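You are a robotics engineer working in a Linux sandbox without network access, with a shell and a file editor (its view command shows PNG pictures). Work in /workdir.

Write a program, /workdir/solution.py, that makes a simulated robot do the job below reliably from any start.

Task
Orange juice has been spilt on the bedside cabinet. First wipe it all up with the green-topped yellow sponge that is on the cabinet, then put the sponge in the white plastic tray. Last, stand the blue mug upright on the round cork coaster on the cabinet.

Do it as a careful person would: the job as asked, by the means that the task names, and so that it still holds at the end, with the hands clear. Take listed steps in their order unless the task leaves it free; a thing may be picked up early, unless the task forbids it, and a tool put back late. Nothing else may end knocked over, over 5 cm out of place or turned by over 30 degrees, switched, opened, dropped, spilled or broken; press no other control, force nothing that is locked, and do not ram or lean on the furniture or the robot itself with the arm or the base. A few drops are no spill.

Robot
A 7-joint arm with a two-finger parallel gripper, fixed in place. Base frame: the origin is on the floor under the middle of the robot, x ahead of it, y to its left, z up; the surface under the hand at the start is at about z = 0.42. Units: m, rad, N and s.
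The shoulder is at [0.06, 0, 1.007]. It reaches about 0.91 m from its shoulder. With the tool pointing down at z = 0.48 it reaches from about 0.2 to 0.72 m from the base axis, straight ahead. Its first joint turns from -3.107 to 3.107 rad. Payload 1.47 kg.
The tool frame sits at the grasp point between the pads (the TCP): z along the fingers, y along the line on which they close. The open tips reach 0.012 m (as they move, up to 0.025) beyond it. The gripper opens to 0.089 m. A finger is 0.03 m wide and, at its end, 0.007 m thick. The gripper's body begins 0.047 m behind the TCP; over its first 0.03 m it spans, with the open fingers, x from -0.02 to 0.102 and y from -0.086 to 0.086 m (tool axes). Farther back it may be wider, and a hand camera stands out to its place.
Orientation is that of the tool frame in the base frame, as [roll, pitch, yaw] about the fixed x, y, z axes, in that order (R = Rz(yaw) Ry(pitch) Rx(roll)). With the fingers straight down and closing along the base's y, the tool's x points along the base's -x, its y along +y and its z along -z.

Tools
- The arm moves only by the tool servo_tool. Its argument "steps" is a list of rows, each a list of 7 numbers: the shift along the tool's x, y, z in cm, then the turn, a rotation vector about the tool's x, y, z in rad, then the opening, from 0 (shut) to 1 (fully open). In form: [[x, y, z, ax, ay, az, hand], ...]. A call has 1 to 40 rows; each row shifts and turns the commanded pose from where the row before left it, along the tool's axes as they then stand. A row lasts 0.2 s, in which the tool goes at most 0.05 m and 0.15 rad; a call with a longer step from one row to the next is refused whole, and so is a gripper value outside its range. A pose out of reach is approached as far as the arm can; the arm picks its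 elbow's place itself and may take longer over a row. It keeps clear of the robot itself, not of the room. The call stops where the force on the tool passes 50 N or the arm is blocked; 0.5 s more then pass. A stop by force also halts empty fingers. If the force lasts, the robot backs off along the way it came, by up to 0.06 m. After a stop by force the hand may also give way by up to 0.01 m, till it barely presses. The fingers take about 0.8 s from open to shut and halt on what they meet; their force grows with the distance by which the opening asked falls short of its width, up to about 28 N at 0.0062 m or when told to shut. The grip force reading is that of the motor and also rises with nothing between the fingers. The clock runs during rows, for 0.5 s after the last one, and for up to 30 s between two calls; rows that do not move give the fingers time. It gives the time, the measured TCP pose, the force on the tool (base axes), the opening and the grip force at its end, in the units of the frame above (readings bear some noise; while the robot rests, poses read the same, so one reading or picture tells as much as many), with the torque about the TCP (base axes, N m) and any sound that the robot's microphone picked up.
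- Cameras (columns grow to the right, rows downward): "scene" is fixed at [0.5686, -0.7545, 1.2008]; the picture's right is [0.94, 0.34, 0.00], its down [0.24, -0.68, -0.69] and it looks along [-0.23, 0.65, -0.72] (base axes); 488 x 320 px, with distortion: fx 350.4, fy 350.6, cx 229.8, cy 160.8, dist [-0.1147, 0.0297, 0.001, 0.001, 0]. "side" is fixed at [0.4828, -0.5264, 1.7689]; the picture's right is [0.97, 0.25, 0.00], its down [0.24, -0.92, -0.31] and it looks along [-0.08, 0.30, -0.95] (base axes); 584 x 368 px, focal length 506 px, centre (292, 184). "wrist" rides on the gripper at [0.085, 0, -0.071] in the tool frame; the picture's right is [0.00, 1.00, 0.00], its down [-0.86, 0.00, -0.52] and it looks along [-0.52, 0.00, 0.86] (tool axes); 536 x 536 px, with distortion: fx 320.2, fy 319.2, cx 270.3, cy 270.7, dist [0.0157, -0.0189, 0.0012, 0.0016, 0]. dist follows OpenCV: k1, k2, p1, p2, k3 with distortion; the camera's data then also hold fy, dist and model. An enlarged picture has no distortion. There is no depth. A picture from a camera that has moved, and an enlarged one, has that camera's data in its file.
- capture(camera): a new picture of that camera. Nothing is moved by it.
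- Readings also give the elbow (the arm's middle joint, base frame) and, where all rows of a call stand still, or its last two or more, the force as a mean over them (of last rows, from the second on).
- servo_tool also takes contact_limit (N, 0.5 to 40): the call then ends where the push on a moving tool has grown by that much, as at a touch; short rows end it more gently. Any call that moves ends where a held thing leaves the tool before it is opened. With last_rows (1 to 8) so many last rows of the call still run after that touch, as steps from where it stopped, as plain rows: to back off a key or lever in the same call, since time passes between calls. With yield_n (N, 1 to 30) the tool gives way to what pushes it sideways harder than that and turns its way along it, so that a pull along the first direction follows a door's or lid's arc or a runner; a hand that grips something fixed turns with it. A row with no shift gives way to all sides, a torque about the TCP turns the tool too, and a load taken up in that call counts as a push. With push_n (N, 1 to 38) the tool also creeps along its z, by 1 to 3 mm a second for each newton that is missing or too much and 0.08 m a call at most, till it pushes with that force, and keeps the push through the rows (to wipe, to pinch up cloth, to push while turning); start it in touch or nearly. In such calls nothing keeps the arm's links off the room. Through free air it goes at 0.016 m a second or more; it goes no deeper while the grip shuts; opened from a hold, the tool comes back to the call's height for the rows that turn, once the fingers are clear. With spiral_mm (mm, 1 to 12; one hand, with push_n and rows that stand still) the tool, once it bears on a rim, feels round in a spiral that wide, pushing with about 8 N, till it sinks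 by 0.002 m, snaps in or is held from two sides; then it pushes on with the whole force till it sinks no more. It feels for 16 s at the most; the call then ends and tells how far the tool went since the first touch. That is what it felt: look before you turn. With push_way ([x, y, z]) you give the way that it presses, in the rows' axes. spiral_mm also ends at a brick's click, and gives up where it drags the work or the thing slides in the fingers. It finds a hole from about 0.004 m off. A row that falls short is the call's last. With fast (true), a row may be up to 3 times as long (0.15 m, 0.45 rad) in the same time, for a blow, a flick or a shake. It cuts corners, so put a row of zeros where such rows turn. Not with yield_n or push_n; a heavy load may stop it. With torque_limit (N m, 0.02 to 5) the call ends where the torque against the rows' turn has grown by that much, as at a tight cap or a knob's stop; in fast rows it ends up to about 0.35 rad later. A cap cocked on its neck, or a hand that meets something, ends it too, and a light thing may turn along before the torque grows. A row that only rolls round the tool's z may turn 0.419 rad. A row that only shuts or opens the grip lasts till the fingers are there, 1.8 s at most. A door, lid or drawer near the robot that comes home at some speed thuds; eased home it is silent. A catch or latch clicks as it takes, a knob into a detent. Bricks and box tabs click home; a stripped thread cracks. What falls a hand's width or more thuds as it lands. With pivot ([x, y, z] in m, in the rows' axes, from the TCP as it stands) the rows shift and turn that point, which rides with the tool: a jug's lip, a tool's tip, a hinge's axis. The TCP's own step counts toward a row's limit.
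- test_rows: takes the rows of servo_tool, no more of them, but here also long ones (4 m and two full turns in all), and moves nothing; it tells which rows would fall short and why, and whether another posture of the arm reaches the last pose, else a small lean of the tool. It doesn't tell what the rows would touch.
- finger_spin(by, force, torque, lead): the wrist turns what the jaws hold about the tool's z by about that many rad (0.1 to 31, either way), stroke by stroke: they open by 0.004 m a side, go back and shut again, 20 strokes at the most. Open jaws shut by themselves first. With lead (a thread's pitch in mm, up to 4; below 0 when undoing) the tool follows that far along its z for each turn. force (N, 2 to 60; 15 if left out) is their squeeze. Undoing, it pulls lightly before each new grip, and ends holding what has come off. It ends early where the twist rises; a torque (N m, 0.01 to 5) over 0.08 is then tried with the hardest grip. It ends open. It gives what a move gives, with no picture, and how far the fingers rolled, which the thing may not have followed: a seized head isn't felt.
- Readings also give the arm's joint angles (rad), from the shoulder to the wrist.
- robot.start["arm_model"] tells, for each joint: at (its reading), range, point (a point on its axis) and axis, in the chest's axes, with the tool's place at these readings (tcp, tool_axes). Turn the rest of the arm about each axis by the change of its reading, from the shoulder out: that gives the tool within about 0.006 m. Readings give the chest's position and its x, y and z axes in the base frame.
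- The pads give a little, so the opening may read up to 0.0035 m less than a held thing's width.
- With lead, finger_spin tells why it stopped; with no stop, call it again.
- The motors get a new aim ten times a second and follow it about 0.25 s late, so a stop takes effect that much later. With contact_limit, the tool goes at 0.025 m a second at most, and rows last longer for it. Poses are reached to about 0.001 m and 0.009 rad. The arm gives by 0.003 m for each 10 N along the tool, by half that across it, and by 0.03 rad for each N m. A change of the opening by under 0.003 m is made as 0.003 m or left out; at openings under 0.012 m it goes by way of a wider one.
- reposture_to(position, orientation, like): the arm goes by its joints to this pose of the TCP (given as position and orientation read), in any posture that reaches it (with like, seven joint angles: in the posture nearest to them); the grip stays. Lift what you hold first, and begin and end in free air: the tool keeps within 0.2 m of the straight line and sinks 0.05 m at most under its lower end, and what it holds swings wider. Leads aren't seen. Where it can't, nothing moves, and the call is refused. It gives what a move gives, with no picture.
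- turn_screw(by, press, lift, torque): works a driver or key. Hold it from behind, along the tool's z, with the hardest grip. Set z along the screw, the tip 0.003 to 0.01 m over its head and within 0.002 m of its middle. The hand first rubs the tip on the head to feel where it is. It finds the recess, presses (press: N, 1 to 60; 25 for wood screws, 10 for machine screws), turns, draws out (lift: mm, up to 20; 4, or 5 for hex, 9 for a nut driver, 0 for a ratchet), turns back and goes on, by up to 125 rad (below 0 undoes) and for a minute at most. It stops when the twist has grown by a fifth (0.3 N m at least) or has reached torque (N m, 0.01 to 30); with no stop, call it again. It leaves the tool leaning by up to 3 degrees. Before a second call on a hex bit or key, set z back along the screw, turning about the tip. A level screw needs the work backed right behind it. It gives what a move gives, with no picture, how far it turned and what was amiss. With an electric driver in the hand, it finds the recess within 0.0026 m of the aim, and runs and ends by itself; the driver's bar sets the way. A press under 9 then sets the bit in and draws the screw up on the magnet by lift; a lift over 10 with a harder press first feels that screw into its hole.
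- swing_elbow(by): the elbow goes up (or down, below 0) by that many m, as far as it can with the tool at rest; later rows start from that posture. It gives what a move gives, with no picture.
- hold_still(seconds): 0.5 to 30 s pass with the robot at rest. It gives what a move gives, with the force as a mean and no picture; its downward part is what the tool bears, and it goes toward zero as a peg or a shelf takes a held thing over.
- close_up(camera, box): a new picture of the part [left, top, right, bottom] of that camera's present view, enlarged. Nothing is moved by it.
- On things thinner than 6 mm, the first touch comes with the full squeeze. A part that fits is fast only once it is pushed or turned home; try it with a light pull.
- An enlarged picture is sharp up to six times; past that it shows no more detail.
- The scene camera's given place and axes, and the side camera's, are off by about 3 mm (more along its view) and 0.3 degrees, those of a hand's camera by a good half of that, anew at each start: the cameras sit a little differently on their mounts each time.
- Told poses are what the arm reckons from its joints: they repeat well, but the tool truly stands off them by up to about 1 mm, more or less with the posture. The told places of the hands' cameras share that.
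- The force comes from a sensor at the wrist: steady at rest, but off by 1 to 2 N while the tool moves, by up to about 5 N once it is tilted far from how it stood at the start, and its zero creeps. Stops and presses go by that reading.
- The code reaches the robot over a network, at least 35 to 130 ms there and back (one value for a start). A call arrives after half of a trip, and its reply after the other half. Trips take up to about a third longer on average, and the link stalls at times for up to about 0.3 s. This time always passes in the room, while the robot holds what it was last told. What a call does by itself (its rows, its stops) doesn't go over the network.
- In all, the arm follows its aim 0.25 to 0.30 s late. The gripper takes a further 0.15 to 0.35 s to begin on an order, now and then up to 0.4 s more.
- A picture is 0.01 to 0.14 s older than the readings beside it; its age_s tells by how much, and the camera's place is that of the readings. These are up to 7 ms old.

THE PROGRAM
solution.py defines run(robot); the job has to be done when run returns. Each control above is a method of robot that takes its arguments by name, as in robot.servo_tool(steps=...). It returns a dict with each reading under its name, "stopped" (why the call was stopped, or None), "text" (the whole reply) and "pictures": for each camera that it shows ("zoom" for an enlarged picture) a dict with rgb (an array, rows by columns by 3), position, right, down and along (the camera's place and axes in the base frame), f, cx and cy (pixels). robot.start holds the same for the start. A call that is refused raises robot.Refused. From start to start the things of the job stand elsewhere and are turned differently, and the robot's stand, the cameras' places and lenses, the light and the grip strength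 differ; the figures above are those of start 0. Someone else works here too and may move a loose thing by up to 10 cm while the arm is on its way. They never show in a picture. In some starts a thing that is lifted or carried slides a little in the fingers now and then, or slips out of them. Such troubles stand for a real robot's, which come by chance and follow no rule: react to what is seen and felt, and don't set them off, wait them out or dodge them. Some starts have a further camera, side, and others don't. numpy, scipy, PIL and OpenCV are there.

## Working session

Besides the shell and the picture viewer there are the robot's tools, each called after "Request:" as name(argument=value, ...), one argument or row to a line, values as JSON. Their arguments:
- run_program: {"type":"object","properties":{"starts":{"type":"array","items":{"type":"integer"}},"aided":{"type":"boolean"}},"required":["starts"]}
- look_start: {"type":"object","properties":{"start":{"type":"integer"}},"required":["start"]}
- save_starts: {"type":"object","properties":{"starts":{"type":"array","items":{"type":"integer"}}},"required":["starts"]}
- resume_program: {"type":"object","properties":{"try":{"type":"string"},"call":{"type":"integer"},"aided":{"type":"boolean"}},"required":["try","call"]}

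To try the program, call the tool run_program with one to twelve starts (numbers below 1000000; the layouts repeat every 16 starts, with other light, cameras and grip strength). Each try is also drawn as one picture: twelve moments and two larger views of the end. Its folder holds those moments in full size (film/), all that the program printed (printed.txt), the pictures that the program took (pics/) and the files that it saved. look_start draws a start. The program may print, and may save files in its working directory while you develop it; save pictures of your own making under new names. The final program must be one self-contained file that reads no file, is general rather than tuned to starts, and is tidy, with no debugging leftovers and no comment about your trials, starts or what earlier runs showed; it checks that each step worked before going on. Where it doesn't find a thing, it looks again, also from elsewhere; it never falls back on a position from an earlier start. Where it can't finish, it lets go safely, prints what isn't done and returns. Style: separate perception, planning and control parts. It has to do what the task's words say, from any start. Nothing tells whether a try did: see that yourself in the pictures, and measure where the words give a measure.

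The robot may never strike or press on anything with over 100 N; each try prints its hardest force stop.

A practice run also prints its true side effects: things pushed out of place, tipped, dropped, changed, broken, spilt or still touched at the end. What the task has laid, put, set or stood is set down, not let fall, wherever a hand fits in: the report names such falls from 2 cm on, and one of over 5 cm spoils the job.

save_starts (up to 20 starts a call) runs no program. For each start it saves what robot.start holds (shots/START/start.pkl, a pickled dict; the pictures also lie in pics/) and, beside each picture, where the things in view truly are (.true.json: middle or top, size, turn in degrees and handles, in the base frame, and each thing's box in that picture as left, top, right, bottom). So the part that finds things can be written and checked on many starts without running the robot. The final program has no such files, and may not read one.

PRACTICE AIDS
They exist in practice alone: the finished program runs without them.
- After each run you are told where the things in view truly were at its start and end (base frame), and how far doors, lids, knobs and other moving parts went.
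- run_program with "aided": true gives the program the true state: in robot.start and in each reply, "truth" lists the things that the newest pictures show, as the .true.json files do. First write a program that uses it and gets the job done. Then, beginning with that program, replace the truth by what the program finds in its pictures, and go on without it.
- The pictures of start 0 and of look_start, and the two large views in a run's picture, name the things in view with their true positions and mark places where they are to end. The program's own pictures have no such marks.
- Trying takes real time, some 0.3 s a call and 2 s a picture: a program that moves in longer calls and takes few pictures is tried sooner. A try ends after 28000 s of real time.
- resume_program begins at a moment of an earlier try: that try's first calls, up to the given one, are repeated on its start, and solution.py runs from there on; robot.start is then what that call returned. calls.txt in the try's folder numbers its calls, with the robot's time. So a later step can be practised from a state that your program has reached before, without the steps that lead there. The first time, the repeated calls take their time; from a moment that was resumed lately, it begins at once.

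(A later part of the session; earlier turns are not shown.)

```bash
cd /workdir && cat src/a_head* src/b_percept*
```

```text
"""Wipe up the juice with the sponge, put the sponge in the tray, stand the mug on the coaster.

The file has five parts: models, perception, planning, control and the job itself.
Lengths are in m, angles in rad.  Places are given in the cabinet's frame: the origin lies
under the middle of its top, x points to the wall, y along the wall to the bed, z up from the floor.
"""
import itertools
import math
from contextlib import suppress
from dataclasses import astuple, dataclass, replace
from functools import cached_property, lru_cache

import cv2
import numpy as np
from scipy import ndimage, optimize
from scipy.spatial.transform import Rotation

# ======================================================================================
# Models: the sizes of things, frames and poses
# ======================================================================================

TOP_Z = 0.42
CABINET_SIZE = (0.39, 0.74)
TRAY_SIZE, TRAY_HEIGHT, TRAY_WALL, TRAY_FLOOR = (0.303, 0.255), 0.06, 0.028, 0.008
SPONGE_SIZE = (0.09, 0.06, 0.032)
COASTER_RADIUS, COASTER_HEIGHT = 0.05, 0.006
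MUG_RADIUS, MUG_HEIGHT, HANDLE_WIDTH = 0.039, 0.095, 0.013
FULL_OPENING = 0.0887
TURNS = np.radians(np.arange(0, 360, 5))


class Setback(Exception):
    """Something did not go as planned; the step has to be begun afresh."""


def wrap(angle):
    return (angle + math.pi) % (2 * math.pi) - math.pi


def unit(angle):
    return np.array([math.cos(angle), math.sin(angle)])


def about_z(angle):
    c, s = math.cos(angle), math.sin(angle)
    return np.array([[c, -s, 0.0], [s, c, 0.0], [0.0, 0.0, 1.0]])


@dataclass(frozen=True)
class Place:
    """Where a thing is and how it is turned, seen from above; it also serves as a frame."""
    x: float = 0.0
    y: float = 0.0
    yaw: float = 0.0

    @property
    def xy(self):
        return np.array([self.x, self.y])

    def outward(self, points):
        """Points of this frame, in the frame around it."""
        return np.asarray(points, float) @ about_z(self.yaw).T + (self.x, self.y, 0.0)

    def inward(self, points):
        """Points of the frame around it, in this frame."""
        return (np.asarray(points, float) - (self.x, self.y, 0.0)) @ about_z(self.yaw)

    def compose(self, other):
        x, y, _ = self.outward((other.x, other.y, 0.0))
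        return Place(x, y, self.yaw + other.yaw)

    def distance(self, other):
        return math.hypot(self.x - other.x, self.y - other.y)


@dataclass(frozen=True)
class Pose:
    """A pose of the tool in the cabinet's frame or, as a hold, in the frame of the thing that it holds.

    heading is where the camera's side of the hand points.  With lean and roll at 0 the fingers point
    straight down.  With lean above 0 the wrist tilts away from the camera's side; roll tilts it sideways.
    The same six numbers also serve to tell how a fallen mug lies.
    """
    x: float
    y: float
    z: float
    heading: float
    lean: float = 0.0
    roll: float = 0.0

    @classmethod
    def of(cls, position, rotation):
        roll, pitch, heading = Rotation.from_matrix(rotation).as_euler("xyz")
        return cls(*position, heading, -pitch, wrap(roll - math.pi))

    @property
    def position(self):
        return np.array([self.x, self.y, self.z])

    @cached_property
    def rotation(self):
        return Rotation.from_euler("xyz", (math.pi + self.roll, -self.lean, self.heading)).as_matrix()

    def at(self, z):
        return replace(self, z=z)

    def shifted(self, dx=0.0, dy=0.0, dz=0.0):
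        return replace(self, x=self.x + dx, y=self.y + dy, z=self.z + dz)

    def stepped(self, aside=0.0, ahead=0.0):
        """The pose shifted along the line on which the fingers close, and along the fingers."""
        return self.shifted(*(self.rotation @ (0.0, aside, ahead)))

    def compose(self, other):
        return Pose.of(self.outward(other.position), self.rotation @ other.rotation)

    def outward(self, points):
        """Points of the tool's frame, in the frame around it."""
        return np.asarray(points, float) @ self.rotation.T + self.position

    def inward(self, points):
        """Points of the frame around it, in the tool's frame."""
        return (np.asarray(points, float) - self.position) @ self.rotation

    def on(self, place, floor):
        """Where this hold on a thing puts the tool when the thing stands at the place, on a floor of that height."""
        x, y, z = place.outward(self.position)
        return replace(self, x=x, y=y, z=z + floor, heading=self.heading + place.yaw)


def block(low, high, spacing=0.012):
    """Points all over the faces of a box."""
    axes = [np.linspace(a, b, max(2, math.ceil(abs(b - a) / spacing) + 1)) for a, b in zip(low, high)]
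    points = np.stack(np.meshgrid(*axes, indexing="ij"), -1)
    inner = np.zeros(points.shape[:3], bool)
    inner[1:-1, 1:-1, 1:-1] = True
    return points[~inner]


def rings(radius, heights, count=24):
    angles = np.arange(count) * 2 * math.pi / count
    return np.array([(*(radius * unit(a)), z) for z in heights for a in angles])


def finger_shape(opening, side):
    """Points on one finger with its knuckle, in the tool's frame."""
    ahead = 0.013 * (1 - (opening / FULL_OPENING) ** 2.5)
    profile = [(0.012, 0.007, 0.015), (0.0, 0.011, 0.015), (-0.015, 0.014, 0.015), (-0.03, 0.02, 0.015),
               (-0.045, 0.028, 0.012), (-0.062, 0.042, 0.008), (-0.075, 0.042, 0.008)]
    return np.array([(x, side * (opening / 2 + y), z + ahead)
                     for z, thickness, half in profile for x in (-half, 0.0, half) for y in (0.0, thickness)])


PALM_SHAPE = block((-0.022, -0.05, -0.13), (0.022, 0.05, -0.047), 0.02)
HAND_BODY = np.vstack([PALM_SHAPE,
                       block((-0.057, -0.018, -0.125), (-0.03, 0.018, -0.083), 0.02),
                       block((0.068, -0.017, -0.095), (0.102, 0.017, -0.052), 0.017),
                       rings(0.041, np.arange(-0.13, -0.31, -0.025), 12)])


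@lru_cache(maxsize=16)
def hand_shape(opening):
    return np.vstack([HAND_BODY, finger_shape(opening, -1), finger_shape(opening, 1)])


# A mug that stands at the origin with its handle along x.
MUG_MIDDLE = np.array([0.0, 0.0, MUG_HEIGHT / 2])
MUG_BODY = rings(MUG_RADIUS, np.linspace(0.0, MUG_HEIGHT, 6))
MUG_ENDS = rings(MUG_RADIUS - 0.0007, (0.002, MUG_HEIGHT - 0.001)).reshape(2, -1, 3)  # where its blue ends
MUG_HANDLE = np.array([(0.04, 0, 0.072), (0.046, 0, 0.075), (0.054, 0, 0.078), (0.062, 0, 0.076), (0.069, 0, 0.069),
                       (0.072, 0, 0.058), (0.070, 0, 0.046), (0.063, 0, 0.035), (0.053, 0, 0.027), (0.04, 0, 0.022)])
HANDLE_SHAPE = np.vstack([MUG_HANDLE + (0.005, y, 0.0) for y in (-0.007, 0.007)])
MUG_SHAPE = np.vstack([MUG_BODY, HANDLE_SHAPE])
SPONGE_SHAPE = block((-SPONGE_SIZE[0] / 2, -SPONGE_SIZE[1] / 2 - 0.002, 0.0),
                     (SPONGE_SIZE[0] / 2, SPONGE_SIZE[1] / 2 + 0.002, SPONGE_SIZE[2]), 0.016)
TRAY_SHAPE = block((-TRAY_SIZE[0] / 2, -TRAY_SIZE[1] / 2, 0.0),
                   (TRAY_SIZE[0] / 2, TRAY_SIZE[1] / 2, TRAY_HEIGHT), 0.05)
COASTER_SHAPE = rings(COASTER_RADIUS, (0.0, COASTER_HEIGHT))


@dataclass(frozen=True, eq=False)
class Thing:
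    """A thing to carry."""
    name: str
    shape: np.ndarray
    bulges: np.ndarray  # the points that take up other room as it is turned
    width: float  # the opening of the fingers that hold it
    touch: float  # the force that tells that it has come down, in N
    sag: float  # how far it may hang below where it is thought to


SPONGE = Thing("sponge", SPONGE_SHAPE, SPONGE_SHAPE, 0.046, 2.0, 0.03)
MUG = Thing("mug", MUG_SHAPE, HANDLE_SHAPE, 2 * MUG_RADIUS, 3.0, 0.012)


def standing(shape, place, z=TOP_Z, scale=1.0):
    """The points of a shape that stands at a place, on a surface of height z."""
    return place.outward(shape * scale) + (0.0, 0.0, z)


# ======================================================================================
# Perception: from pictures to places
# ======================================================================================

class View:
    """One picture with its camera, referred to a frame that is given in the base frame."""

    def __init__(self, picture, frame):
        self.rgb = np.asarray(picture["rgb"], np.float32)
        self.origin = frame.inward(picture["position"])
        axes = np.array([picture["right"], picture["down"], picture["along"]], float)
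        self.axes = axes @ about_z(frame.yaw)
        self.focal = np.array([picture["f"], picture.get("fy", picture["f"])], float)
        self.centre = np.array([picture["cx"], picture["cy"]], float)
        self.dist = np.array(picture.get("dist", np.zeros(5)), float)
        self.clear = np.ones(self.rgb.shape[:2], np.uint8)

    def project(self, points):
        """The pixels of points; those far outside the field of view land outside the picture."""
        local = (np.asarray(points, float) - self.origin) @ self.axes.T
        depth = np.maximum(local[..., 2], 1e-3)
        x, y = local[..., 0] / depth, local[..., 1] / depth
        r2 = np.minimum(x * x + y * y, 1.6)
        k1, k2, p1, p2, k3 = self.dist
        radial = 1 + r2 * (k1 + r2 * (k2 + r2 * k3))
        x, y = np.clip(x, -3, 3), np.clip(y, -3, 3)
        bent = np.stack([x * radial + 2 * p1 * x * y + p2 * (r2 + 2 * x * x),
                         y * radial + 2 * p2 * x * y + p1 * (r2 + 2 * y * y)], -1)
        return bent * self.focal + self.centre

    def outline(self, points):
        """The mask of the pixels that the convex hull of the points covers."""
        hull = cv2.convexHull(np.round(self.project(points) * 8).astype(np.int32))
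        return cv2.fillConvexPoly(np.zeros_like(self.clear), hull, 1, shift=3).view(bool)

    def trace(self, points, width):
        """The mask of the pixels that a rod of that width covers, which runs through the points."""
        line = np.round(self.project(points) * 8).astype(np.int32)
        thickness = math.ceil(width * self.focal[0] / np.linalg.norm(points[0] - self.origin))
        return cv2.polylines(np.zeros_like(self.clear), [line], False, 1, thickness, shift=3).view(bool)

    def hide(self, points):
        self.clear[self.outline(points)] = 0

    def sample(self, points):
        """The colours at a 2-D array of points, and which of the points are in sight."""
        pixels = self.project(points).astype(np.float32)
        rgb = cv2.remap(self.rgb, pixels, None, cv2.INTER_LINEAR, borderMode=cv2.BORDER_REPLICATE)
        return rgb, cv2.remap(self.clear, pixels, None, cv2.INTER_NEAREST) > 0


class Map:
    """A view redrawn from straight above, true to scale at height z; rows run along x."""

    def __init__(self, view, z, size, cell, middle=Place()):
        self.cell, self.middle = cell, middle
        self.half = np.round(np.array(size) / 2 / cell).astype(int)
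        x, y = np.meshgrid(*[np.arange(-n, n + 1) * cell for n in self.half], indexing="ij")
        self.points = middle.outward(np.stack([x, y, np.full_like(x, z)], -1))
        self.rgb, self.seen = view.sample(self.points)

    def place(self, row, column, yaw=0.0):
        x, y = (np.array([row, column]) - self.half) * self.cell
        return self.middle.compose(Place(x, y, yaw))

    def cells(self, xy):
        """The rows and columns of points."""
        local = self.middle.inward(np.column_stack([xy, np.zeros(len(xy))]))[:, :2]
        return tuple((np.round(local / self.cell).astype(int) + self.half).T)

    def smooth(self, layer, sigma):
        return cv2.GaussianBlur(layer.astype(np.float32), (0, 0), sigma / self.cell)


def hues(rgb, grain=4.0):
    """log(red / green) and log(green / blue): colour without brightness."""
    level = np.log(rgb + grain)
    return level[..., 0] - level[..., 1], level[..., 1] - level[..., 2]


def is_green(rgb):
    red, yellow = hues(rgb, 0.7)
    return (red < -0.27) & (yellow > 0.1)


def is_green_or_yellow(rgb):
    red, yellow = hues(rgb, 15.0)
    return is_green(rgb) | (yellow > 0.5) & (red < 0.3 * yellow)


def is_blue(rgb):
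    red, yellow = hues(rgb)
    return (yellow < -0.3) & (red + yellow < -0.55)


def blobs(mask, least=1):
    """The connected parts of a mask that have at least so many cells, largest first."""
    count, labels, stats, _ = cv2.connectedComponentsWithStats(mask.astype(np.uint8))
    order = sorted(range(1, count), key=lambda i: -stats[i, cv2.CC_STAT_AREA])
    return [labels == i for i in order if stats[i, cv2.CC_STAT_AREA] >= least]


def peak(layer):
    return np.unravel_index(np.argmax(layer), layer.shape)


def fit_rectangle(views, z, size, guess, reach, turns, cell, bright):
    """The place near guess where a level rectangle best fits straight edges, and its score (0 to 1).

    It is tried at the given turns (in degrees).  With bright, only edges that are brighter on the inner side count.
    """
    best = (guess, 0.0)
    half = np.round(np.array(size) / 2 / cell).astype(int)
    steps = int(round(reach / cell))
    for turn in turns:
        score = 0.0
        for view in views:
            top = Map(view, z, np.array(size) + 2 * reach + 8 * cell, cell, replace(guess, yaw=guess.yaw + math.radians(turn)))
            level = top.smooth(np.log(top.rgb.min(-1) + 8.0), 0.7 * cell)
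            usable = ndimage.binary_erosion(top.seen, iterations=2)
            for axis in (0, 1):
                step = (np.roll(level, -1, axis) - np.roll(level, 1, axis)) * usable
                step = ndimage.uniform_filter1d(step, int(0.04 / cell) | 1, axis=1 - axis)
                for side in (-1, 1):
                    edge = np.tanh(np.maximum(-side * step, 0) / 0.3 if bright else np.abs(step) / 0.15)
                    edge = ndimage.uniform_filter1d(edge, 2 * half[1 - axis] + 1, axis=1 - axis)
                    row, column = top.half + side * half * np.eye(2, dtype=int)[axis]
                    score = score + edge[row - steps:row + steps + 1, column - steps:column + steps + 1]
        score /= 4 * len(views)
        index = peak(score)
        if score[index] > best[1]:
            best = (top.place(*(top.half + index - steps)), float(score[index]))
    return best


def fit_circle(top, layer, radius, gap, contrast):
    """Where a circle best parts high values of the layer within it from low ones around it.

    Gives the place, the mean fit (up to 1) of the part in sight and that part's share.
    """
    total, count, directions = 0.0, 0.0, 48
    for angle in np.arange(directions) * 2 * math.pi / directions:
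        shifts = [tuple(-np.round(r * unit(angle) / top.cell).astype(int)) for r in (radius - gap, radius + gap)]
        inner, outer = (np.roll(layer, shift, (0, 1)) for shift in shifts)
        usable = np.roll(top.seen, shifts[0], (0, 1)) & np.roll(top.seen, shifts[1], (0, 1))
        total = total + np.tanh((inner - outer) / contrast) * usable
        count = count + usable
    border = int((radius + gap) / top.cell) + 1
    score = np.zeros_like(layer)
    score[border:-border, border:-border] = top.smooth(total, 0.8 * top.cell)[border:-border, border:-border]
    index = peak(score)
    return top.place(*index), float(total[index] / max(count[index], 1)), float(count[index] / directions)


def on_cabinet(points, margin=0.0):
    return np.all(np.abs(np.asarray(points)[..., :2]) < np.array(CABINET_SIZE) / 2 + margin, -1)


def find_tray(views, guess=None):
    """The tray's place by its white rim, near guess or anywhere within the arm's reach."""
    z = TOP_Z + TRAY_HEIGHT
    if guess is None:
        guess, _ = fit_rectangle(views, z, TRAY_SIZE, Place(0.4, 0.0), 0.55, range(-90, 90, 5), 0.007, True)
    else:
        guess, _ = fit_rectangle(views, z, TRAY_SIZE, guess, 0.12, range(-30, 31, 5), 0.005, True)
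    tray, score = fit_rectangle(views, z, TRAY_SIZE, guess, 0.02, range(-4, 5), 0.003, True)
    return tray if score > 0.35 else None


def find_cabinet(views, guess):
    """The cabinet's place by the edges of its top."""
    guess, _ = fit_rectangle(views, TOP_Z, CABINET_SIZE, guess, 0.1, range(-8, 9), 0.004, False)
    cabinet, score = fit_rectangle(views, TOP_Z, CABINET_SIZE, guess, 0.01, np.arange(-1.5, 1.6, 0.5), 0.002, False)
    return cabinet if score > 0.25 else None


def find_sponge(view, floor=TOP_Z):
    """The place of the sponge, lying wholly in sight on a surface of the given height; yaw is along it.

    It is known by its green top or, where that is tilted or turned down, by its whole outline.
    """
    for has_colour, height, under, over in ((is_green, 0.0285, 0.008, 0.014), (is_green_or_yellow, 0.022, 0.016, 0.03)):
        top = Map(view, floor + height, np.add(CABINET_SIZE, 0.06), 0.0015)
        mask = ndimage.binary_fill_holes(has_colour(top.smooth(top.rgb, 0.001)) & top.seen)
        for blob in blobs(ndimage.binary_opening(mask, iterations=2), 0.6 * SPONGE_SIZE[0] * SPONGE_SIZE[1] / top.cell ** 2):
            (row, column), sides, angle = cv2.minAreaRect(np.argwhere(blob).astype(np.float32))
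            error = np.sort(sides)[::-1] * top.cell - SPONGE_SIZE[:2]
            whole = has_colour is is_green or top.seen[ndimage.binary_dilation(blob, iterations=2)].all()
            if whole and np.all(error > -under) and np.all(error < over):
                return top.place(row, column, math.radians(angle + (90 if sides[1] > sides[0] else 0)))
    return None


def find_coaster(view, least_share=0.7):
    """The coaster's place by its round edge, of which at least that share has to be in sight."""
    coaster = Place()
    for size, cell in ((np.add(CABINET_SIZE, 0.04), 0.002), ((0.125, 0.125), 0.0008)):
        top = Map(view, TOP_Z + COASTER_HEIGHT - 0.001, size, cell, coaster)
        rgb = top.smooth(top.rgb, 0.0012)
        top.seen &= ~ndimage.binary_dilation(is_blue(rgb), iterations=round(0.002 / cell))
        if not top.seen.any():
            return None
        orange = (rgb[..., 0] - rgb[..., 2]) / (np.median(rgb[top.seen, 0]) + 10.0)
        coaster, quality, share = fit_circle(top, orange, COASTER_RADIUS, 0.003, 0.2)
    return coaster if quality > 0.6 and share > least_share else None


def find_juice(view, known=None):
    """The points of the cabinet's top that are orange with juice, and a map of what was in sight and well lit.

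    Specks count only near a puddle or near the known wet points.
    """
    top = Map(view, TOP_Z, CABINET_SIZE, 0.002)
    top.seen &= on_cabinet(top.points, -0.004)
    if top.seen.sum() < 500:
        return np.empty((0, 2)), top
    red, green, blue = np.moveaxis(top.smooth(top.rgb, 0.0015), -1, 0)
    scale = np.median(red[top.seen]) + 10.0
    orange, reddish = [(layer - np.median(layer[top.seen])) / scale for layer in (red - blue, red - green)]
    wet = top.seen & (orange > 0.19) & (reddish > 0.08) & (reddish > 0.2 * orange) & (green > blue)
    puddles = sum(blobs(wet & (orange > 0.3), 0.0002 / top.cell ** 2), np.zeros_like(wet))
    if known is not None:
        puddles[top.cells(known)] = True
    near = ndimage.distance_transform_edt(~puddles) * top.cell < 0.05 if puddles.any() else puddles
    wet = sum(blobs(wet & near, 3), np.zeros_like(wet))
    top.seen &= red > 0.55 * scale
    return top.points[ndimage.binary_fill_holes(wet), :2], top


def spot_colour(view, has_colour, z, least_area):
    """The middle of the largest patch of a colour on the cabinet, taken to be at height z."""
    top = Map(view, z, np.add(CABINET_SIZE, 0.1), 0.002)
    mask = has_colour(top.smooth(top.rgb, 0.0015)) & top.seen
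    parts = blobs(ndimage.binary_closing(mask, iterations=3), least_area / top.cell ** 2)
    return top.place(*np.argwhere(parts[0]).mean(0)) if parts else None


def spot_sponge(view):
    """The rough place of the sponge, however it lies."""
    return find_sponge(view, TOP_Z + TRAY_FLOOR) or spot_colour(view, is_green_or_yellow, TOP_Z + SPONGE_SIZE[2], 0.002)


def spot_mug(view):
    """The rough place of the mug, however it lies."""
    return spot_colour(view, is_blue, TOP_Z + 0.55 * MUG_HEIGHT, 0.0001)


def find_rim(view, near, floor=TOP_Z):
    """The place of the upright mug by the blue ring round its white lip."""
    for size, cell, gap, radii in ((0.25, 0.0008, 0.002, (0.0372, 0.0384)), (0.1, 0.0004, 0.0016, (0.037, 0.038, 0.039, 0.04))):
        top = Map(view, floor + MUG_HEIGHT - 0.001, (size, size), cell, replace(near, yaw=0.0))
        warmth = top.smooth(sum(hues(top.rgb, 8.0)), 0.0005)
        not_blue = np.minimum(warmth, np.median(warmth))
        fits = [fit_circle(top, not_blue, radius, gap, 0.15) for radius in radii]
        near, quality, share = max(fits, key=lambda fit: fit[1] * fit[2])
    return near if quality > 0.48 and share > 0.6 else None


def find_handle(view, mug, floor=TOP_Z):
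    """Which way the handle points, from the blue that shows outside the mug's body."""
    body = view.outline(standing(MUG_BODY, mug, floor, (1.06, 1.06, 1.0)))
    angles = np.radians(np.arange(0, 360, 2))
    points = np.array([standing(MUG_HANDLE[1:-1], replace(mug, yaw=angle), floor) for angle in angles])
    rgb, seen = view.sample(points)
    pixels = view.project(points).astype(np.float32)
    seen &= cv2.remap(body.astype(np.uint8), pixels, None, cv2.INTER_NEAREST) == 0
    votes = ndimage.gaussian_filter1d((is_blue(rgb) & seen).sum(1).astype(float), 2.5, mode="wrap")
    return wrap(float(angles[np.argmax(votes)])) if votes.max() > 1.0 else None


def find_mug(view, floor=TOP_Z):
    """The place of the upright mug; yaw is where its handle points."""
    rough = spot_mug(view)
    mug = rough and find_rim(view, rough, floor)
    handle = mug and find_handle(view, mug, floor)
    return None if handle is None else replace(mug, yaw=handle)


def draw_mug(view, mug):
    """The masks of the blue body, the handle and the end that a mug in this pose shows, and which end that is.

    The foot counts as -1, the mouth as 1 and neither as 0.
    """
    height = mug.inward(view.origin)[2]
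    facing = int(height > MUG_HEIGHT) - int(height < 0)
    body = view.outline(mug.outward(MUG_ENDS.reshape(-1, 3)))
    handle = view.trace(mug.outward(MUG_HANDLE), 0.01) & ~body
    end = np.zeros_like(body)
    if facing:
        end = view.outline(mug.outward(MUG_ENDS[int(facing > 0)] * (0.96, 0.96, 1.0)))
    return body & ~end, handle, end, facing


def fit_mug(views, near):
    """The pose of the mug, however it lies on the cabinet, that best explains its blue in several views, or None.

    Its foot is told from its white mouth by being beige, and by the curve of the handle.
    """
    around, sights = standing(rings(0.12, (0.0, 0.14)), near), []
    for view in views:
        rgb = cv2.GaussianBlur(view.rgb, (0, 0), 0.8)
        blue = is_blue(rgb) & view.outline(around) & (view.clear > 0)
        if blue.sum() > 100:
            sights.append((view, blue, np.tanh((0.22 - sum(hues(rgb))) / 0.1) * ~blue))
    if len(sights) < 2:
        return None

    def pose_of(values):
        rotation = Rotation.from_euler("ZYZ", values[3:]).as_matrix()
        return Pose.of(0.05 * values[:3] - rotation @ MUG_MIDDLE, rotation)

    def misfit(values):
        mug, shares = pose_of(values), []
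        for view, blue, white in sights:
            body, handle, end, facing = draw_mug(view, mug)
            differs, area = ((body | handle) ^ blue) & (view.clear > 0), np.count_nonzero(body | blue)
            wrong = np.count_nonzero(differs) - 0.7 * np.count_nonzero(differs & handle)
            shares.append(wrong / area + 0.015 * math.tanh(-facing * white[end].sum() / (0.15 * area)))
        return np.mean(shares) + 20 * max(0.0, TOP_Z - 0.003 - mug.outward(MUG_SHAPE)[:, 2].min())

    def refined(values, step):
        options = {"initial_simplex": np.vstack([values, values + step * np.eye(6)]), "xatol": 0.01, "fatol": 0.001}
        values = optimize.minimize(misfit, values, method="Nelder-Mead", options=options).x
        return min((values + (0, 0, 0, 0, flip, spin) for flip in (0, math.pi) for spin in TURNS), key=misfit)

    def off_the_blue(point):
        return np.concatenate([view.project(point) - np.argwhere(blue).mean(0)[::-1] for view, blue, _ in sights])

    on_end = np.array([near.x, near.y, TOP_Z + 0.003]) + MUG_MIDDLE
    middle = optimize.least_squares(off_the_blue, on_end, x_scale=0.01).x
    if middle[2] < TOP_Z - 0.03:
        return None
    guesses = [np.array([*(point / 0.05), *angles])
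               for point, tilts in ((middle, np.linspace(0.2, 2.94, 7)), (on_end, (0.03, 3.11)))
               for angles in itertools.product(TURNS[::6], tilts, TURNS[::18])]
    best = min((refined(refined(guess, 0.25), 0.15) for guess in sorted(guesses, key=misfit)[:4]), key=misfit)
    return pose_of(refined(refined(best, 0.15), -0.1))


def measure_hold(view, pose, hold):
    """How the mug, taken with that hold, now sits in the hand, by the edges of its lip and foot; None if they are not seen.

    It can slide between the fingers, and tilt about the line on which they close.
    """
    level = np.log(view.rgb + 8.0)
    whiteness = 2 * level[..., 0] - level[..., 2]
    lip = hold.inward(rings(MUG_RADIUS - 0.0008, (MUG_HEIGHT - 0.001,), 48))
    foot = hold.inward([(*(MUG_RADIUS * unit(hold.heading - angle)), 0.003) for angle in np.linspace(-1.1, 1.1, 20)])

    def fits(slides, gap):
        ahead, aside, drop, tilt = slides.T[..., None]
        layer, contrasts = cv2.GaussianBlur(whiteness, (0, 0), gap / 2), []
        for edge in (lip, foot):
            x = np.cos(tilt) * edge[:, 0] + np.sin(tilt) * edge[:, 2] + ahead
            z = np.cos(tilt) * edge[:, 2] - np.sin(tilt) * edge[:, 0] + drop
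            pixels = view.project(pose.outward(np.stack([x, edge[:, 1] + aside, z], -1)))
            tangent = np.gradient(pixels, axis=1)
            normal = tangent[..., ::-1] * (1, -1) / np.linalg.norm(tangent, axis=-1, keepdims=True)
            light, dark = (cv2.remap(layer, (pixels + side * gap * normal).astype(np.float32), None, cv2.INTER_LINEAR,
                                     borderMode=cv2.BORDER_REPLICATE) for side in (1, -1))
            contrasts.append(np.tanh(np.maximum(light - dark, 0) / 0.8))
        return np.hstack(contrasts).mean(1) - 2.0 * slides[:, 3] ** 2 - 2.0 * np.abs(slides[:, 0])

    wide = (np.arange(-0.021, 0.022, 0.0015), (-0.0015, 0.0, 0.0015), np.arange(-0.012, 0.05, 0.0015), np.arange(-0.27, 0.28, 0.03))
    fine = np.linspace(-0.003, 0.003, 9)
    best = np.zeros(4)
    for gap, steps in ((5.0, wide), (3.0, (fine, fine[::2], fine, 13 * fine))):
        slides = best + np.array(list(itertools.product(*steps)))
        quality = np.concatenate([fits(part, gap) for part in np.array_split(slides, 8)])
        best = slides[np.argmax(quality)]
    if quality.max() < 0.3:
        return None
    ahead, _, drop, tilt = best
    rotation = hold.rotation @ Rotation.from_rotvec((0.0, -tilt, 0.0)).as_matrix()
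    return Pose.of(hold.position - rotation @ (ahead, 0.0, drop), rotation)
```

```bash
cd /workdir && cat src/c_plan*
```

```text
# ======================================================================================
# Planning: holds, strokes and routes that keep clear of the room
# ======================================================================================

FAR = 3.0
# Obstacles are boxes, each from its low corner to its high one.
FURNITURE = np.array([
    [(0.201, -FAR, 0.0), (FAR, FAR, FAR)],  # wall
    [(0.185, -0.14, 0.49), (FAR, 0.105, 0.605)],  # switch panel
    [(0.186, 0.335, 0.0), (FAR, FAR, FAR)],  # headboard, which bulges in three steps
    [(0.174, 0.335, 0.56), (FAR, FAR, FAR)],
    [(0.165, 0.335, 0.63), (FAR, FAR, FAR)],
    [(-FAR, 0.412, 0.0), (FAR, FAR, 0.667)],  # bed
    [(-FAR, -FAR, 0.0), (-0.203, -0.2, 0.662)],  # sofa
    [(0.0, -0.36, 0.0), (0.19, -0.2, 0.5)],  # telephone
])
MOUNTING_PLATE = np.array([[(-0.17, -0.22, 0.68), (0.17, 0.22, 0.76)]])  # in the base frame, with the margin that the arm keeps
MUG_BOX = np.array([[(-0.04, -0.04, 0.0), (0.078, 0.04, TOP_Z + MUG_HEIGHT)]])

# In the tool's frame: the room that the hand's body takes on its way in, and that the fingers sweep as they shut on the mug.
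PALM_BOXES = np.array([[(-0.022, -0.086, -FAR), (0.022, 0.086, -0.047)], [(0.0, -0.02, -FAR), (0.102, 0.02, -0.052)],
                       [(-0.057, -0.02, -FAR), (0.0, 0.02, -0.083)]])
FINGER_BOXES = np.array([[(-0.015, low, -0.047), (0.015, low + 0.021, 0.015)] for low in (-0.06, 0.039)])

SHOULDER = (0.06, 0.0, 1.007)
UPPER_ARM, FOREARM, FOREARM_CRANK = 0.298, 0.351, 0.22
WRIST_BEHIND, WRIST_ASIDE = 0.247, 0.076
TWIST_LIMIT, SWIVEL_LIMIT = 2.9, 0.4
# The wrist's housing about the tool's axis, with room for it to swivel either way.
WRIST_SHAPE = np.vstack([(rings(0.045, (-0.078, -0.01, 0.055), 8) + (WRIST_ASIDE, 0.0, 0.0))
                         @ Rotation.from_rotvec((0.0, swivel, 0.0)).as_matrix() for swivel in (-SWIVEL_LIMIT, SWIVEL_LIMIT)])
# Where the tool leans far, the housing may come to lie on any side.
WRIST_RING = np.roll(rings(WRIST_ASIDE + 0.045, (-0.06, 0.04), 16), -1, axis=1)
STEEP = 0.8

SPONGE_HOLD_HEIGHT, SPONGE_HOLD_OPENING = 0.035, 0.042
# Holds with which the mug is easily taken anew: when it stands, and when it lies with its mouth along x.
UPRIGHT_HOLDS = [Pose(0.0, 0.0, 0.06, turn) for turn in (0.0, math.pi)]
LYING_HOLDS = [Pose(0.03, 0.0, 0.045, math.pi, 0.8)]
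LANE_SPACING, STROKE_OVERRUN = 0.02, 0.025
NO_ROOM = 3.0


def tray_walls():
    x, y, z = TRAY_SIZE[0] / 2, TRAY_SIZE[1] / 2, TOP_Z + TRAY_HEIGHT
    return np.array([[(-x, -y, 0), (TRAY_WALL - x, y, z)], [(x - TRAY_WALL, -y, 0), (x, y, z)],
                     [(-x, -y, 0), (x, TRAY_WALL - y, z)], [(-x, y - TRAY_WALL, 0), (x, y, z)]])


TRAY_WALLS = tray_walls()


def box_distance(points, boxes):
    """The least distance from the points to the boxes; below 0 inside one."""
    outside = np.maximum(boxes[:, :1] - points, points - boxes[:, 1:])
    return float((np.linalg.norm(np.maximum(outside, 0), axis=-1) + np.minimum(outside.max(-1), 0)).min())


def crowding(clearance, wanted=0.025):
    """A cost that is 0 with the wanted clearance, 1 at a touch, and rises steeply past that."""
    return max(0.0, 1 - clearance / wanted) ** 2 + max(0.0, -clearance) * 500


def between(start, goal, stride, turn):
    """The poses on the straight way from start to goal, the goal included."""
    first, change = np.array(astuple(start)), np.subtract(astuple(goal), astuple(start))
    count = max(1, math.ceil(np.linalg.norm(change[:3]) / stride), math.ceil(np.linalg.norm(change[3:]) / turn))
    return [Pose(*(first + change * (i + 1) / count)) for i in range(count)]


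def through(poses, stride, turn):
    """The poses on the way from the first of these poses through all the others."""
    return [pose for start, goal in zip(poses, poses[1:]) for pose in between(start, goal, stride, turn)]


def shifts_up_to(most):
    return [np.zeros(2)] + [most * share * unit(angle) for share in (0.25, 0.5, 0.75, 1.0) for angle in TURNS[::6]]


class Room:
    """The cabinet's surroundings, the arm's reach in them and where things were last seen."""

    def __init__(self, cabinet):
        self.cabinet = cabinet
        self.shoulder = cabinet.inward(SHOULDER)
        self.tray = self.coaster = self.sponge = self.mug = None

    def in_tray(self, place):
        return bool(np.all(np.abs(self.tray.inward((place.x, place.y, 0.0))[:2]) < np.array(TRAY_SIZE) / 2 - TRAY_WALL))

    def floor(self, place):
        """The height of the surface under a thing at this place."""
        if self.in_tray(place):
            return TOP_Z + TRAY_FLOOR
        on_coaster = self.coaster is not None and place.distance(self.coaster) < COASTER_RADIUS
        return TOP_Z + COASTER_HEIGHT * on_coaster

    def azimuth(self, pose):
        return math.atan2(pose.y - self.shoulder[1], pose.x - self.shoulder[0])

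    def twist(self, pose):
        return wrap(pose.heading - self.azimuth(pose))

    def unwound(self, pose):
        """The same pose, with the heading counted so that the wrist is twisted by at most half a turn."""
        return replace(pose, heading=self.azimuth(pose) + self.twist(pose))

    def wrist(self, pose):
        """Where the wrist sits on the tool's axis, and its axes: towards the shoulder, along the tool and sideways."""
        along = pose.rotation[:, 2]
        origin = pose.position - WRIST_BEHIND * along
        back = self.shoulder - origin - (self.shoulder - origin) @ along * along
        back /= np.linalg.norm(back)
        return origin, np.array([back, along, np.cross(along, back)])

    def span(self, pose):
        """The way from the shoulder to the forearm's end."""
        origin, axes = self.wrist(pose)
        return origin + WRIST_ASIDE * axes[0] - self.shoulder

    def reaches(self, pose):
        return np.linalg.norm(self.span(pose)) < UPPER_ARM + FOREARM - 0.01 and abs(self.twist(pose)) < TWIST_LIMIT

    def strain(self, pose):
        """A cost for a wrist that is bent far backwards, as it is when the hand leans towards the robot close to it."""
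        span, along = self.span(pose), pose.rotation[:, 2]
        length, level = np.linalg.norm(span), np.linalg.norm(span[:2])
        cosine = (FOREARM ** 2 + length ** 2 - UPPER_ARM ** 2) / (2 * FOREARM * length)
        forearm_pitch = math.atan2(-span[2], level) + math.acos(min(cosine, 1.0)) + FOREARM_CRANK
        tool_pitch = math.atan2(-along[2], along[:2] @ span[:2] / level)
        return (max(0.0, forearm_pitch - tool_pitch - 0.45) / 0.3) ** 2

    def gap(self, points):
        """How far the points are from the nearest obstacle."""
        gaps = [box_distance(points, FURNITURE), box_distance(self.cabinet.outward(points), MOUNTING_PLATE)]
        gaps += [box_distance(place.inward(points), boxes) for place, boxes in ((self.tray, TRAY_WALLS), (self.mug, MUG_BOX)) if place]
        return min(gaps)

    def clearance(self, pose, shape):
        """How far the wrist and a shape that rides on the tool are from the nearest obstacle."""
        origin, axes = self.wrist(pose)
        housing = WRIST_SHAPE if -pose.rotation[2, 2] > STEEP else WRIST_RING
        return self.gap(np.vstack([pose.outward(shape), origin + housing @ axes]))

    def cost(self, pose, shape):
        """How awkward a pose is; from NO_ROOM on it is out of the question."""
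        if not self.reaches(pose):
            return 1000.0
        clearance = min(self.clearance(pose, shape), pose.outward(HAND_BODY)[:, 2].min() - TOP_Z)
        return crowding(clearance) + self.strain(pose) + 0.5 * max(0.0, abs(self.twist(pose)) - 2.6)

    def eased(self, pose, shape, most):
        """The pose, shifted sideways by no more than most to gain clearance and be in reach."""
        return pose.shifted(*min(shifts_up_to(most), key=lambda shift: self.cost(pose.shifted(*shift), shape)
                                 + 0.05 * math.hypot(*shift) / most))


def plan_route(room, start, goal, shape, height):
    """Waypoints to the goal by way of at least that height; the hand turns in the open, over the cabinet's middle."""
    goal = room.unwound(goal)
    z = max(start.z, goal.z, height)
    up, over = (room.eased(pose.at(z), shape, 0.04) if z > pose.z + 0.005 else pose for pose in (start, goal))
    options = [[up, over, goal]] if abs(goal.heading - start.heading) < 0.3 and abs(goal.y - start.y) < 0.12 else []
    for x, limit in itertools.product((0.0, -0.04, 0.04, -0.07), (0.26, 0.2, 0.1)):
        first, last = (replace(pose, x=x, y=float(np.clip(pose.y, -limit, limit))) for pose in (up, over))
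        options.append([up, first, last, over, goal])

    def cost(option):
        poses = through([start, *option], 0.025, 0.2)
        costs = [crowding(room.clearance(pose, shape), 0.04) + 0.3 * room.strain(pose) for pose in poses]
        return np.mean(sorted(costs)[-4:]) + 0.002 * len(poses)

    return min(options, key=cost)


def plan_lift(room, start, top, shape):
    """Waypoints up to the height of top that take a load away from the cabinet's edges as it rises."""
    clear = start.shifted(dz=0.02)

    def cost(goal):
        margin = np.min(np.array(CABINET_SIZE) / 2 - np.abs(goal.position[:2]))
        return crowding(margin, 0.13) + np.mean([room.cost(pose, shape) for pose in between(clear, goal, 0.02, 0.1)])

    return clear, min((top.shifted(*shift) for shift in shifts_up_to(0.1)), key=cost)


def plan_view(room, target, z, ahead, shape, like):
    """A pose at height z from which the hand's camera has the target so far ahead of the fingers."""
    options = [room.unwound(Pose(*(np.asarray(target) - ahead * unit(like.heading + turn)), z, like.heading + turn, lean))
               for turn in TURNS[::6] for lean in (0.0, -0.25, 0.25)]
    best = min(options, key=lambda pose: room.cost(pose, shape) + abs(pose.lean) + 0.03 * abs(pose.heading - like.heading))
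    return room.eased(best, shape, 0.08)


def plan_sponge_hold(room, sponge, wet):
    """A hold across the sponge's width that also suits wiping the wet points, and the opening to go in with."""
    corners = [] if wet is None else list(itertools.product(*zip(wet.min(0), wet.max(0))))
    closed, options = hand_shape(SPONGE_HOLD_OPENING), []
    for lean in (0.0, -0.15, 0.15, -0.3, 0.3, -0.4):
        wiping = min(max((room.cost(Pose(x, y, TOP_Z + SPONGE_HOLD_HEIGHT, turn, lean), closed) for x, y in corners), default=0.0)
                     for turn in TURNS[::9])
        for opening, turn, roll, aside in itertools.product((FULL_OPENING, 0.08, 0.072), (0.0, math.pi),
                                                            (0.0, -0.12, 0.12, -0.24, 0.24), (0.0, -0.004, 0.004)):
            hold = Pose(0.0, aside, SPONGE_HOLD_HEIGHT, turn, lean, roll)
            pose, slack = hold.on(sponge, room.floor(sponge)), (opening - SPONGE_SIZE[1]) / 2 - abs(aside)
            taking = room.cost(pose, hand_shape(opening))
            cost = taking + min(wiping, 2.0) + crowding(slack, 0.012) + abs(lean) + 2 * abs(roll) + 0.01 * abs(room.twist(pose))
            options.append((cost, taking, hold, opening))
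    _, taking, hold, opening = min(options, key=lambda option: option[0])
    if taking > NO_ROOM:
        raise Setback("there is no room to take the sponge")
    return hold, opening


def plan_strokes(room, wet, hold, shape, like):
    """The corners of a zigzag of overlapping strokes that takes the sponge lengthwise over all the wet points."""

    def allowed(place):
        pose, sole = hold.on(place, TOP_Z), standing(SPONGE_SHAPE, place)[:, :2]
        if room.coaster is not None and np.linalg.norm(sole - room.coaster.xy, axis=1).min() < COASTER_RADIUS + 0.008:
            return False
        return on_cabinet(place.xy, -0.02) and room.reaches(pose) and room.clearance(pose, shape) > 0.01

    def lay_out(yaw):
        axes = np.array([unit(yaw), unit(yaw + math.pi / 2)])
        along, across = axes @ wet.T
        corners, cover = [], np.zeros(len(wet))
        for lane in np.linspace(across.min(), across.max(), math.ceil(np.ptp(across) / LANE_SPACING) + 1):
            under = np.abs(across - lane) < 0.025
            if not under.any():
                continue
            stops = np.arange(along[under].min() - STROKE_OVERRUN, along[under].max() + STROKE_OVERRUN + 0.005, 0.006)
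            places = [Place(*((stop, lane) @ axes), yaw) for stop in stops]
            free = blobs(np.array([[allowed(place) for place in places]]), 4)
            if free:
                first, last = np.flatnonzero(free[0])[[0, -1]]
                corners += [places[first], places[last]][::-1 if len(corners) % 4 else 1]
                cover += under * np.clip(np.minimum(along - stops[first], stops[last] - along) / 0.04 + 1, 0, 1)
        poses = [room.unwound(hold.on(place, TOP_Z)) for place in corners]
        if not poses:
            return -math.inf, poses
        joins = min(room.clearance(pose, shape) for pose in through(poses, 0.02, 0.1))
        return np.minimum(cover, 1).mean() + 0.1 * np.minimum(cover, 2).mean() - 0.02 * crowding(joins) - 0.002 * abs(poses[0].heading - like.heading), poses

    poses = max((lay_out(yaw) for yaw in TURNS[::9]), key=lambda option: option[0])[1]
    if not poses:
        raise Setback("there is no room to wipe")
    return poses


def plan_mug_spot(room, coaster):
    """Where the mug is to stand: on the coaster's middle, or as near to it as the furniture allows."""
    spots = [Place(*(coaster.xy + shift)) for shift in shifts_up_to(0.006)]
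    return min(spots, key=lambda spot: crowding(room.gap(standing(MUG_BODY, spot)), 0.012) + 10 * spot.distance(coaster))


def plan_landing(room, spot, hold, shape, like, turns=TURNS):
    """The pose at which to set a held thing of that shape down at the spot, and its cost."""
    options = []
    for turn in turns:
        place = replace(spot, yaw=like.heading - hold.heading + turn)
        pose = room.unwound(hold.on(place, room.floor(place)))
        cost = room.cost(pose, hand_shape(FULL_OPENING)) + crowding(room.gap(standing(shape, place, room.floor(place))))
        options.append((pose, cost + 0.005 * abs(pose.heading - like.heading)))
    return min(options, key=lambda option: option[1])


def plan_free_place(room, thing, hold, retakes):
    """A bare and roomy place beside the tray where a thing can be set down, and be taken anew with one of these holds."""
    hand, options = hand_shape(FULL_OPENING), []
    for x, y, turn in itertools.product(np.arange(-0.12, 0.11, 0.03), np.arange(0.18, 0.31, 0.02), TURNS[::4]):
        place = Place(x, y, turn)
        points = standing(np.vstack([thing.shape, thing.bulges]), place)
        gap = min(room.gap(points), (np.array(CABINET_SIZE) / 2 + 0.01 - np.abs(points[:, :2])).min())
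        if room.coaster is not None:
            gap = min(gap, np.linalg.norm(points[:, :2] - room.coaster.xy, axis=1).min() - COASTER_RADIUS + 0.01)
        if gap > 0.0 and not room.in_tray(place):
            setting = room.cost(hold.on(place, TOP_Z), hand)
            retaking = min(NO_ROOM, *(room.cost(retake.on(place, TOP_Z), hand) for retake in retakes))
            options.append((setting + retaking + 2 * crowding(gap, 0.05) + abs(x), setting, place))
    _, setting, place = min(options, key=lambda option: option[0], default=(0.0, math.inf, None))
    if setting > NO_ROOM:
        raise Setback(f"there is no free place for the {thing.name}")
    return place


def plan_mug_hold(room, mug, spot):
    """A hold round the mug's body, clear of its handle, with which it can best be taken and stood at the spot."""
    shape, options = hand_shape(FULL_OPENING), []
    handle_costs = np.array([crowding(room.gap(standing(HANDLE_SHAPE, replace(spot, yaw=turn)))) for turn in TURNS])
    for lean in np.arange(-4, 7) * 0.1:
        height = 0.06 + 0.025 * abs(lean)
        hand_costs = np.array([room.cost(Pose(spot.x, spot.y, room.floor(spot) + height, turn, lean), shape) for turn in TURNS])
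        for steps, turn in enumerate(TURNS):
            if abs(math.sin(turn)) < 0.78:
                hold = Pose(0.0, 0.0, height, wrap(turn), lean)
                taking = room.cost(hold.on(mug, room.floor(mug)), shape)
                landing = min((hand_costs + np.roll(handle_costs, steps)).min(), NO_ROOM)
                options.append((taking + landing + 0.5 * lean ** 2 + 0.3 * math.sin(turn) ** 4, taking, hold))
    _, taking, hold = min(options, key=lambda option: option[0])
    if taking > NO_ROOM:
        raise Setback("there is no room to take the mug")
    return hold


def can_stand_up(hold):
    """Whether the mug can be stood on the cabinet with this hold."""
    return abs(hold.lean) < 1.01 and hold.outward(HAND_BODY)[:, 2].min() > 0.015


def holds_at(turn, lean):
    """The best hold on the mug's body from this direction, and one on its handle where that lies in the hand's way.

    Each comes with its cost, the opening to go in with and the width that is gripped.
    """
    towards_wrist = -math.copysign(1.0, lean) * unit(turn)
    options = []
    for height, short in itertools.product((0.017, 0.03, 0.0475, 0.06, 0.07, 0.078), (0.0, 0.005, 0.01)):
        hold = Pose(*(short * towards_wrist), height, turn, lean)
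        gap = min(box_distance(hold.inward(MUG_SHAPE), PALM_BOXES), box_distance(hold.inward(HANDLE_SHAPE), FINGER_BOXES))
        options.append((crowding(gap, 0.008) + 30 * short + 8 * abs(height - MUG_MIDDLE[2]), hold, FULL_OPENING, MUG.width))
    yield min(options, key=lambda option: option[0])
    if towards_wrist[0] > 0.85 and math.sin(abs(lean)) > 0.6:
        for opening in (0.034, 0.05):
            cost = 1.0 + 4 * towards_wrist[1] ** 2 + crowding(opening - HANDLE_WIDTH, 0.04)
            yield cost, Pose(0.072, 0.0, 0.056, turn, lean), opening, HANDLE_WIDTH


def plan_righting_hold(room, mug):
    """A hold on the mug, however it has fallen, with the opening to go in with and the width that is gripped.

    Where there is room, it is one with which the mug can be stood up.
    """
    floor, options = room.floor(Place(*mug.outward(MUG_MIDDLE)[:2])), []
    for turn, lean in itertools.product(wrap(TURNS[::2]), np.arange(-21, 26) * 0.1):
        steepness = -mug.compose(Pose(0.0, 0.0, 0.0, turn, lean)).rotation[2, 2]
        for fit, hold, opening, width in holds_at(turn, lean) if steepness > 0.5 else ():
            pose, hand = mug.compose(hold), hand_shape(opening)
            taking = fit + room.cost(pose, hand) + crowding(pose.outward(hand)[:, 2].min() - floor, 0.015)
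            detour = 0.5 * lean ** 2 if can_stand_up(hold) else 2.3
            options.append((taking + detour - steepness + 0.01 * abs(room.twist(pose)), taking, (hold, opening, width)))
    _, taking, best = min(options, key=lambda option: option[0])
    if taking > 2 * NO_ROOM:
        raise Setback("there is no room to take the fallen mug")
    return best


def plan_lying(thing, hold):
    """The held mug and the hold on it, referred to the mug as it is to be laid on its side, with its mouth along x.

    Its handle goes as low as the fingers allow; from there the mug rolls on until the handle lies on the cabinet.
    """
    options = []
    for roll in np.linspace(-0.7, 0.7, 14):
        rotation = Rotation.from_euler("zyx", (math.pi * (hold.lean < 0) - hold.heading, math.pi / 2, roll)).as_matrix()
        lying = Pose.of((0.0, 0.0, MUG_RADIUS) - rotation @ MUG_MIDDLE, rotation)
        lowest = lying.outward(np.vstack([HANDLE_SHAPE, hold.outward(hand_shape(FULL_OPENING))]))[:, 2].min()
        options.append((crowding(lowest, 0.005) + rotation[2, 0] + 0.3 * roll ** 2, lying))
    _, lying = min(options, key=lambda option: option[0])
    _, aside, up = lying.rotation[:, 0]
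    shape, travel = lying.outward(MUG_SHAPE), math.copysign(MUG_RADIUS * (math.asin(up) + 0.8), aside)
    return replace(thing, shape=shape, bulges=np.vstack([shape, shape + (0.0, travel, 0.0)])), lying.compose(hold)
```

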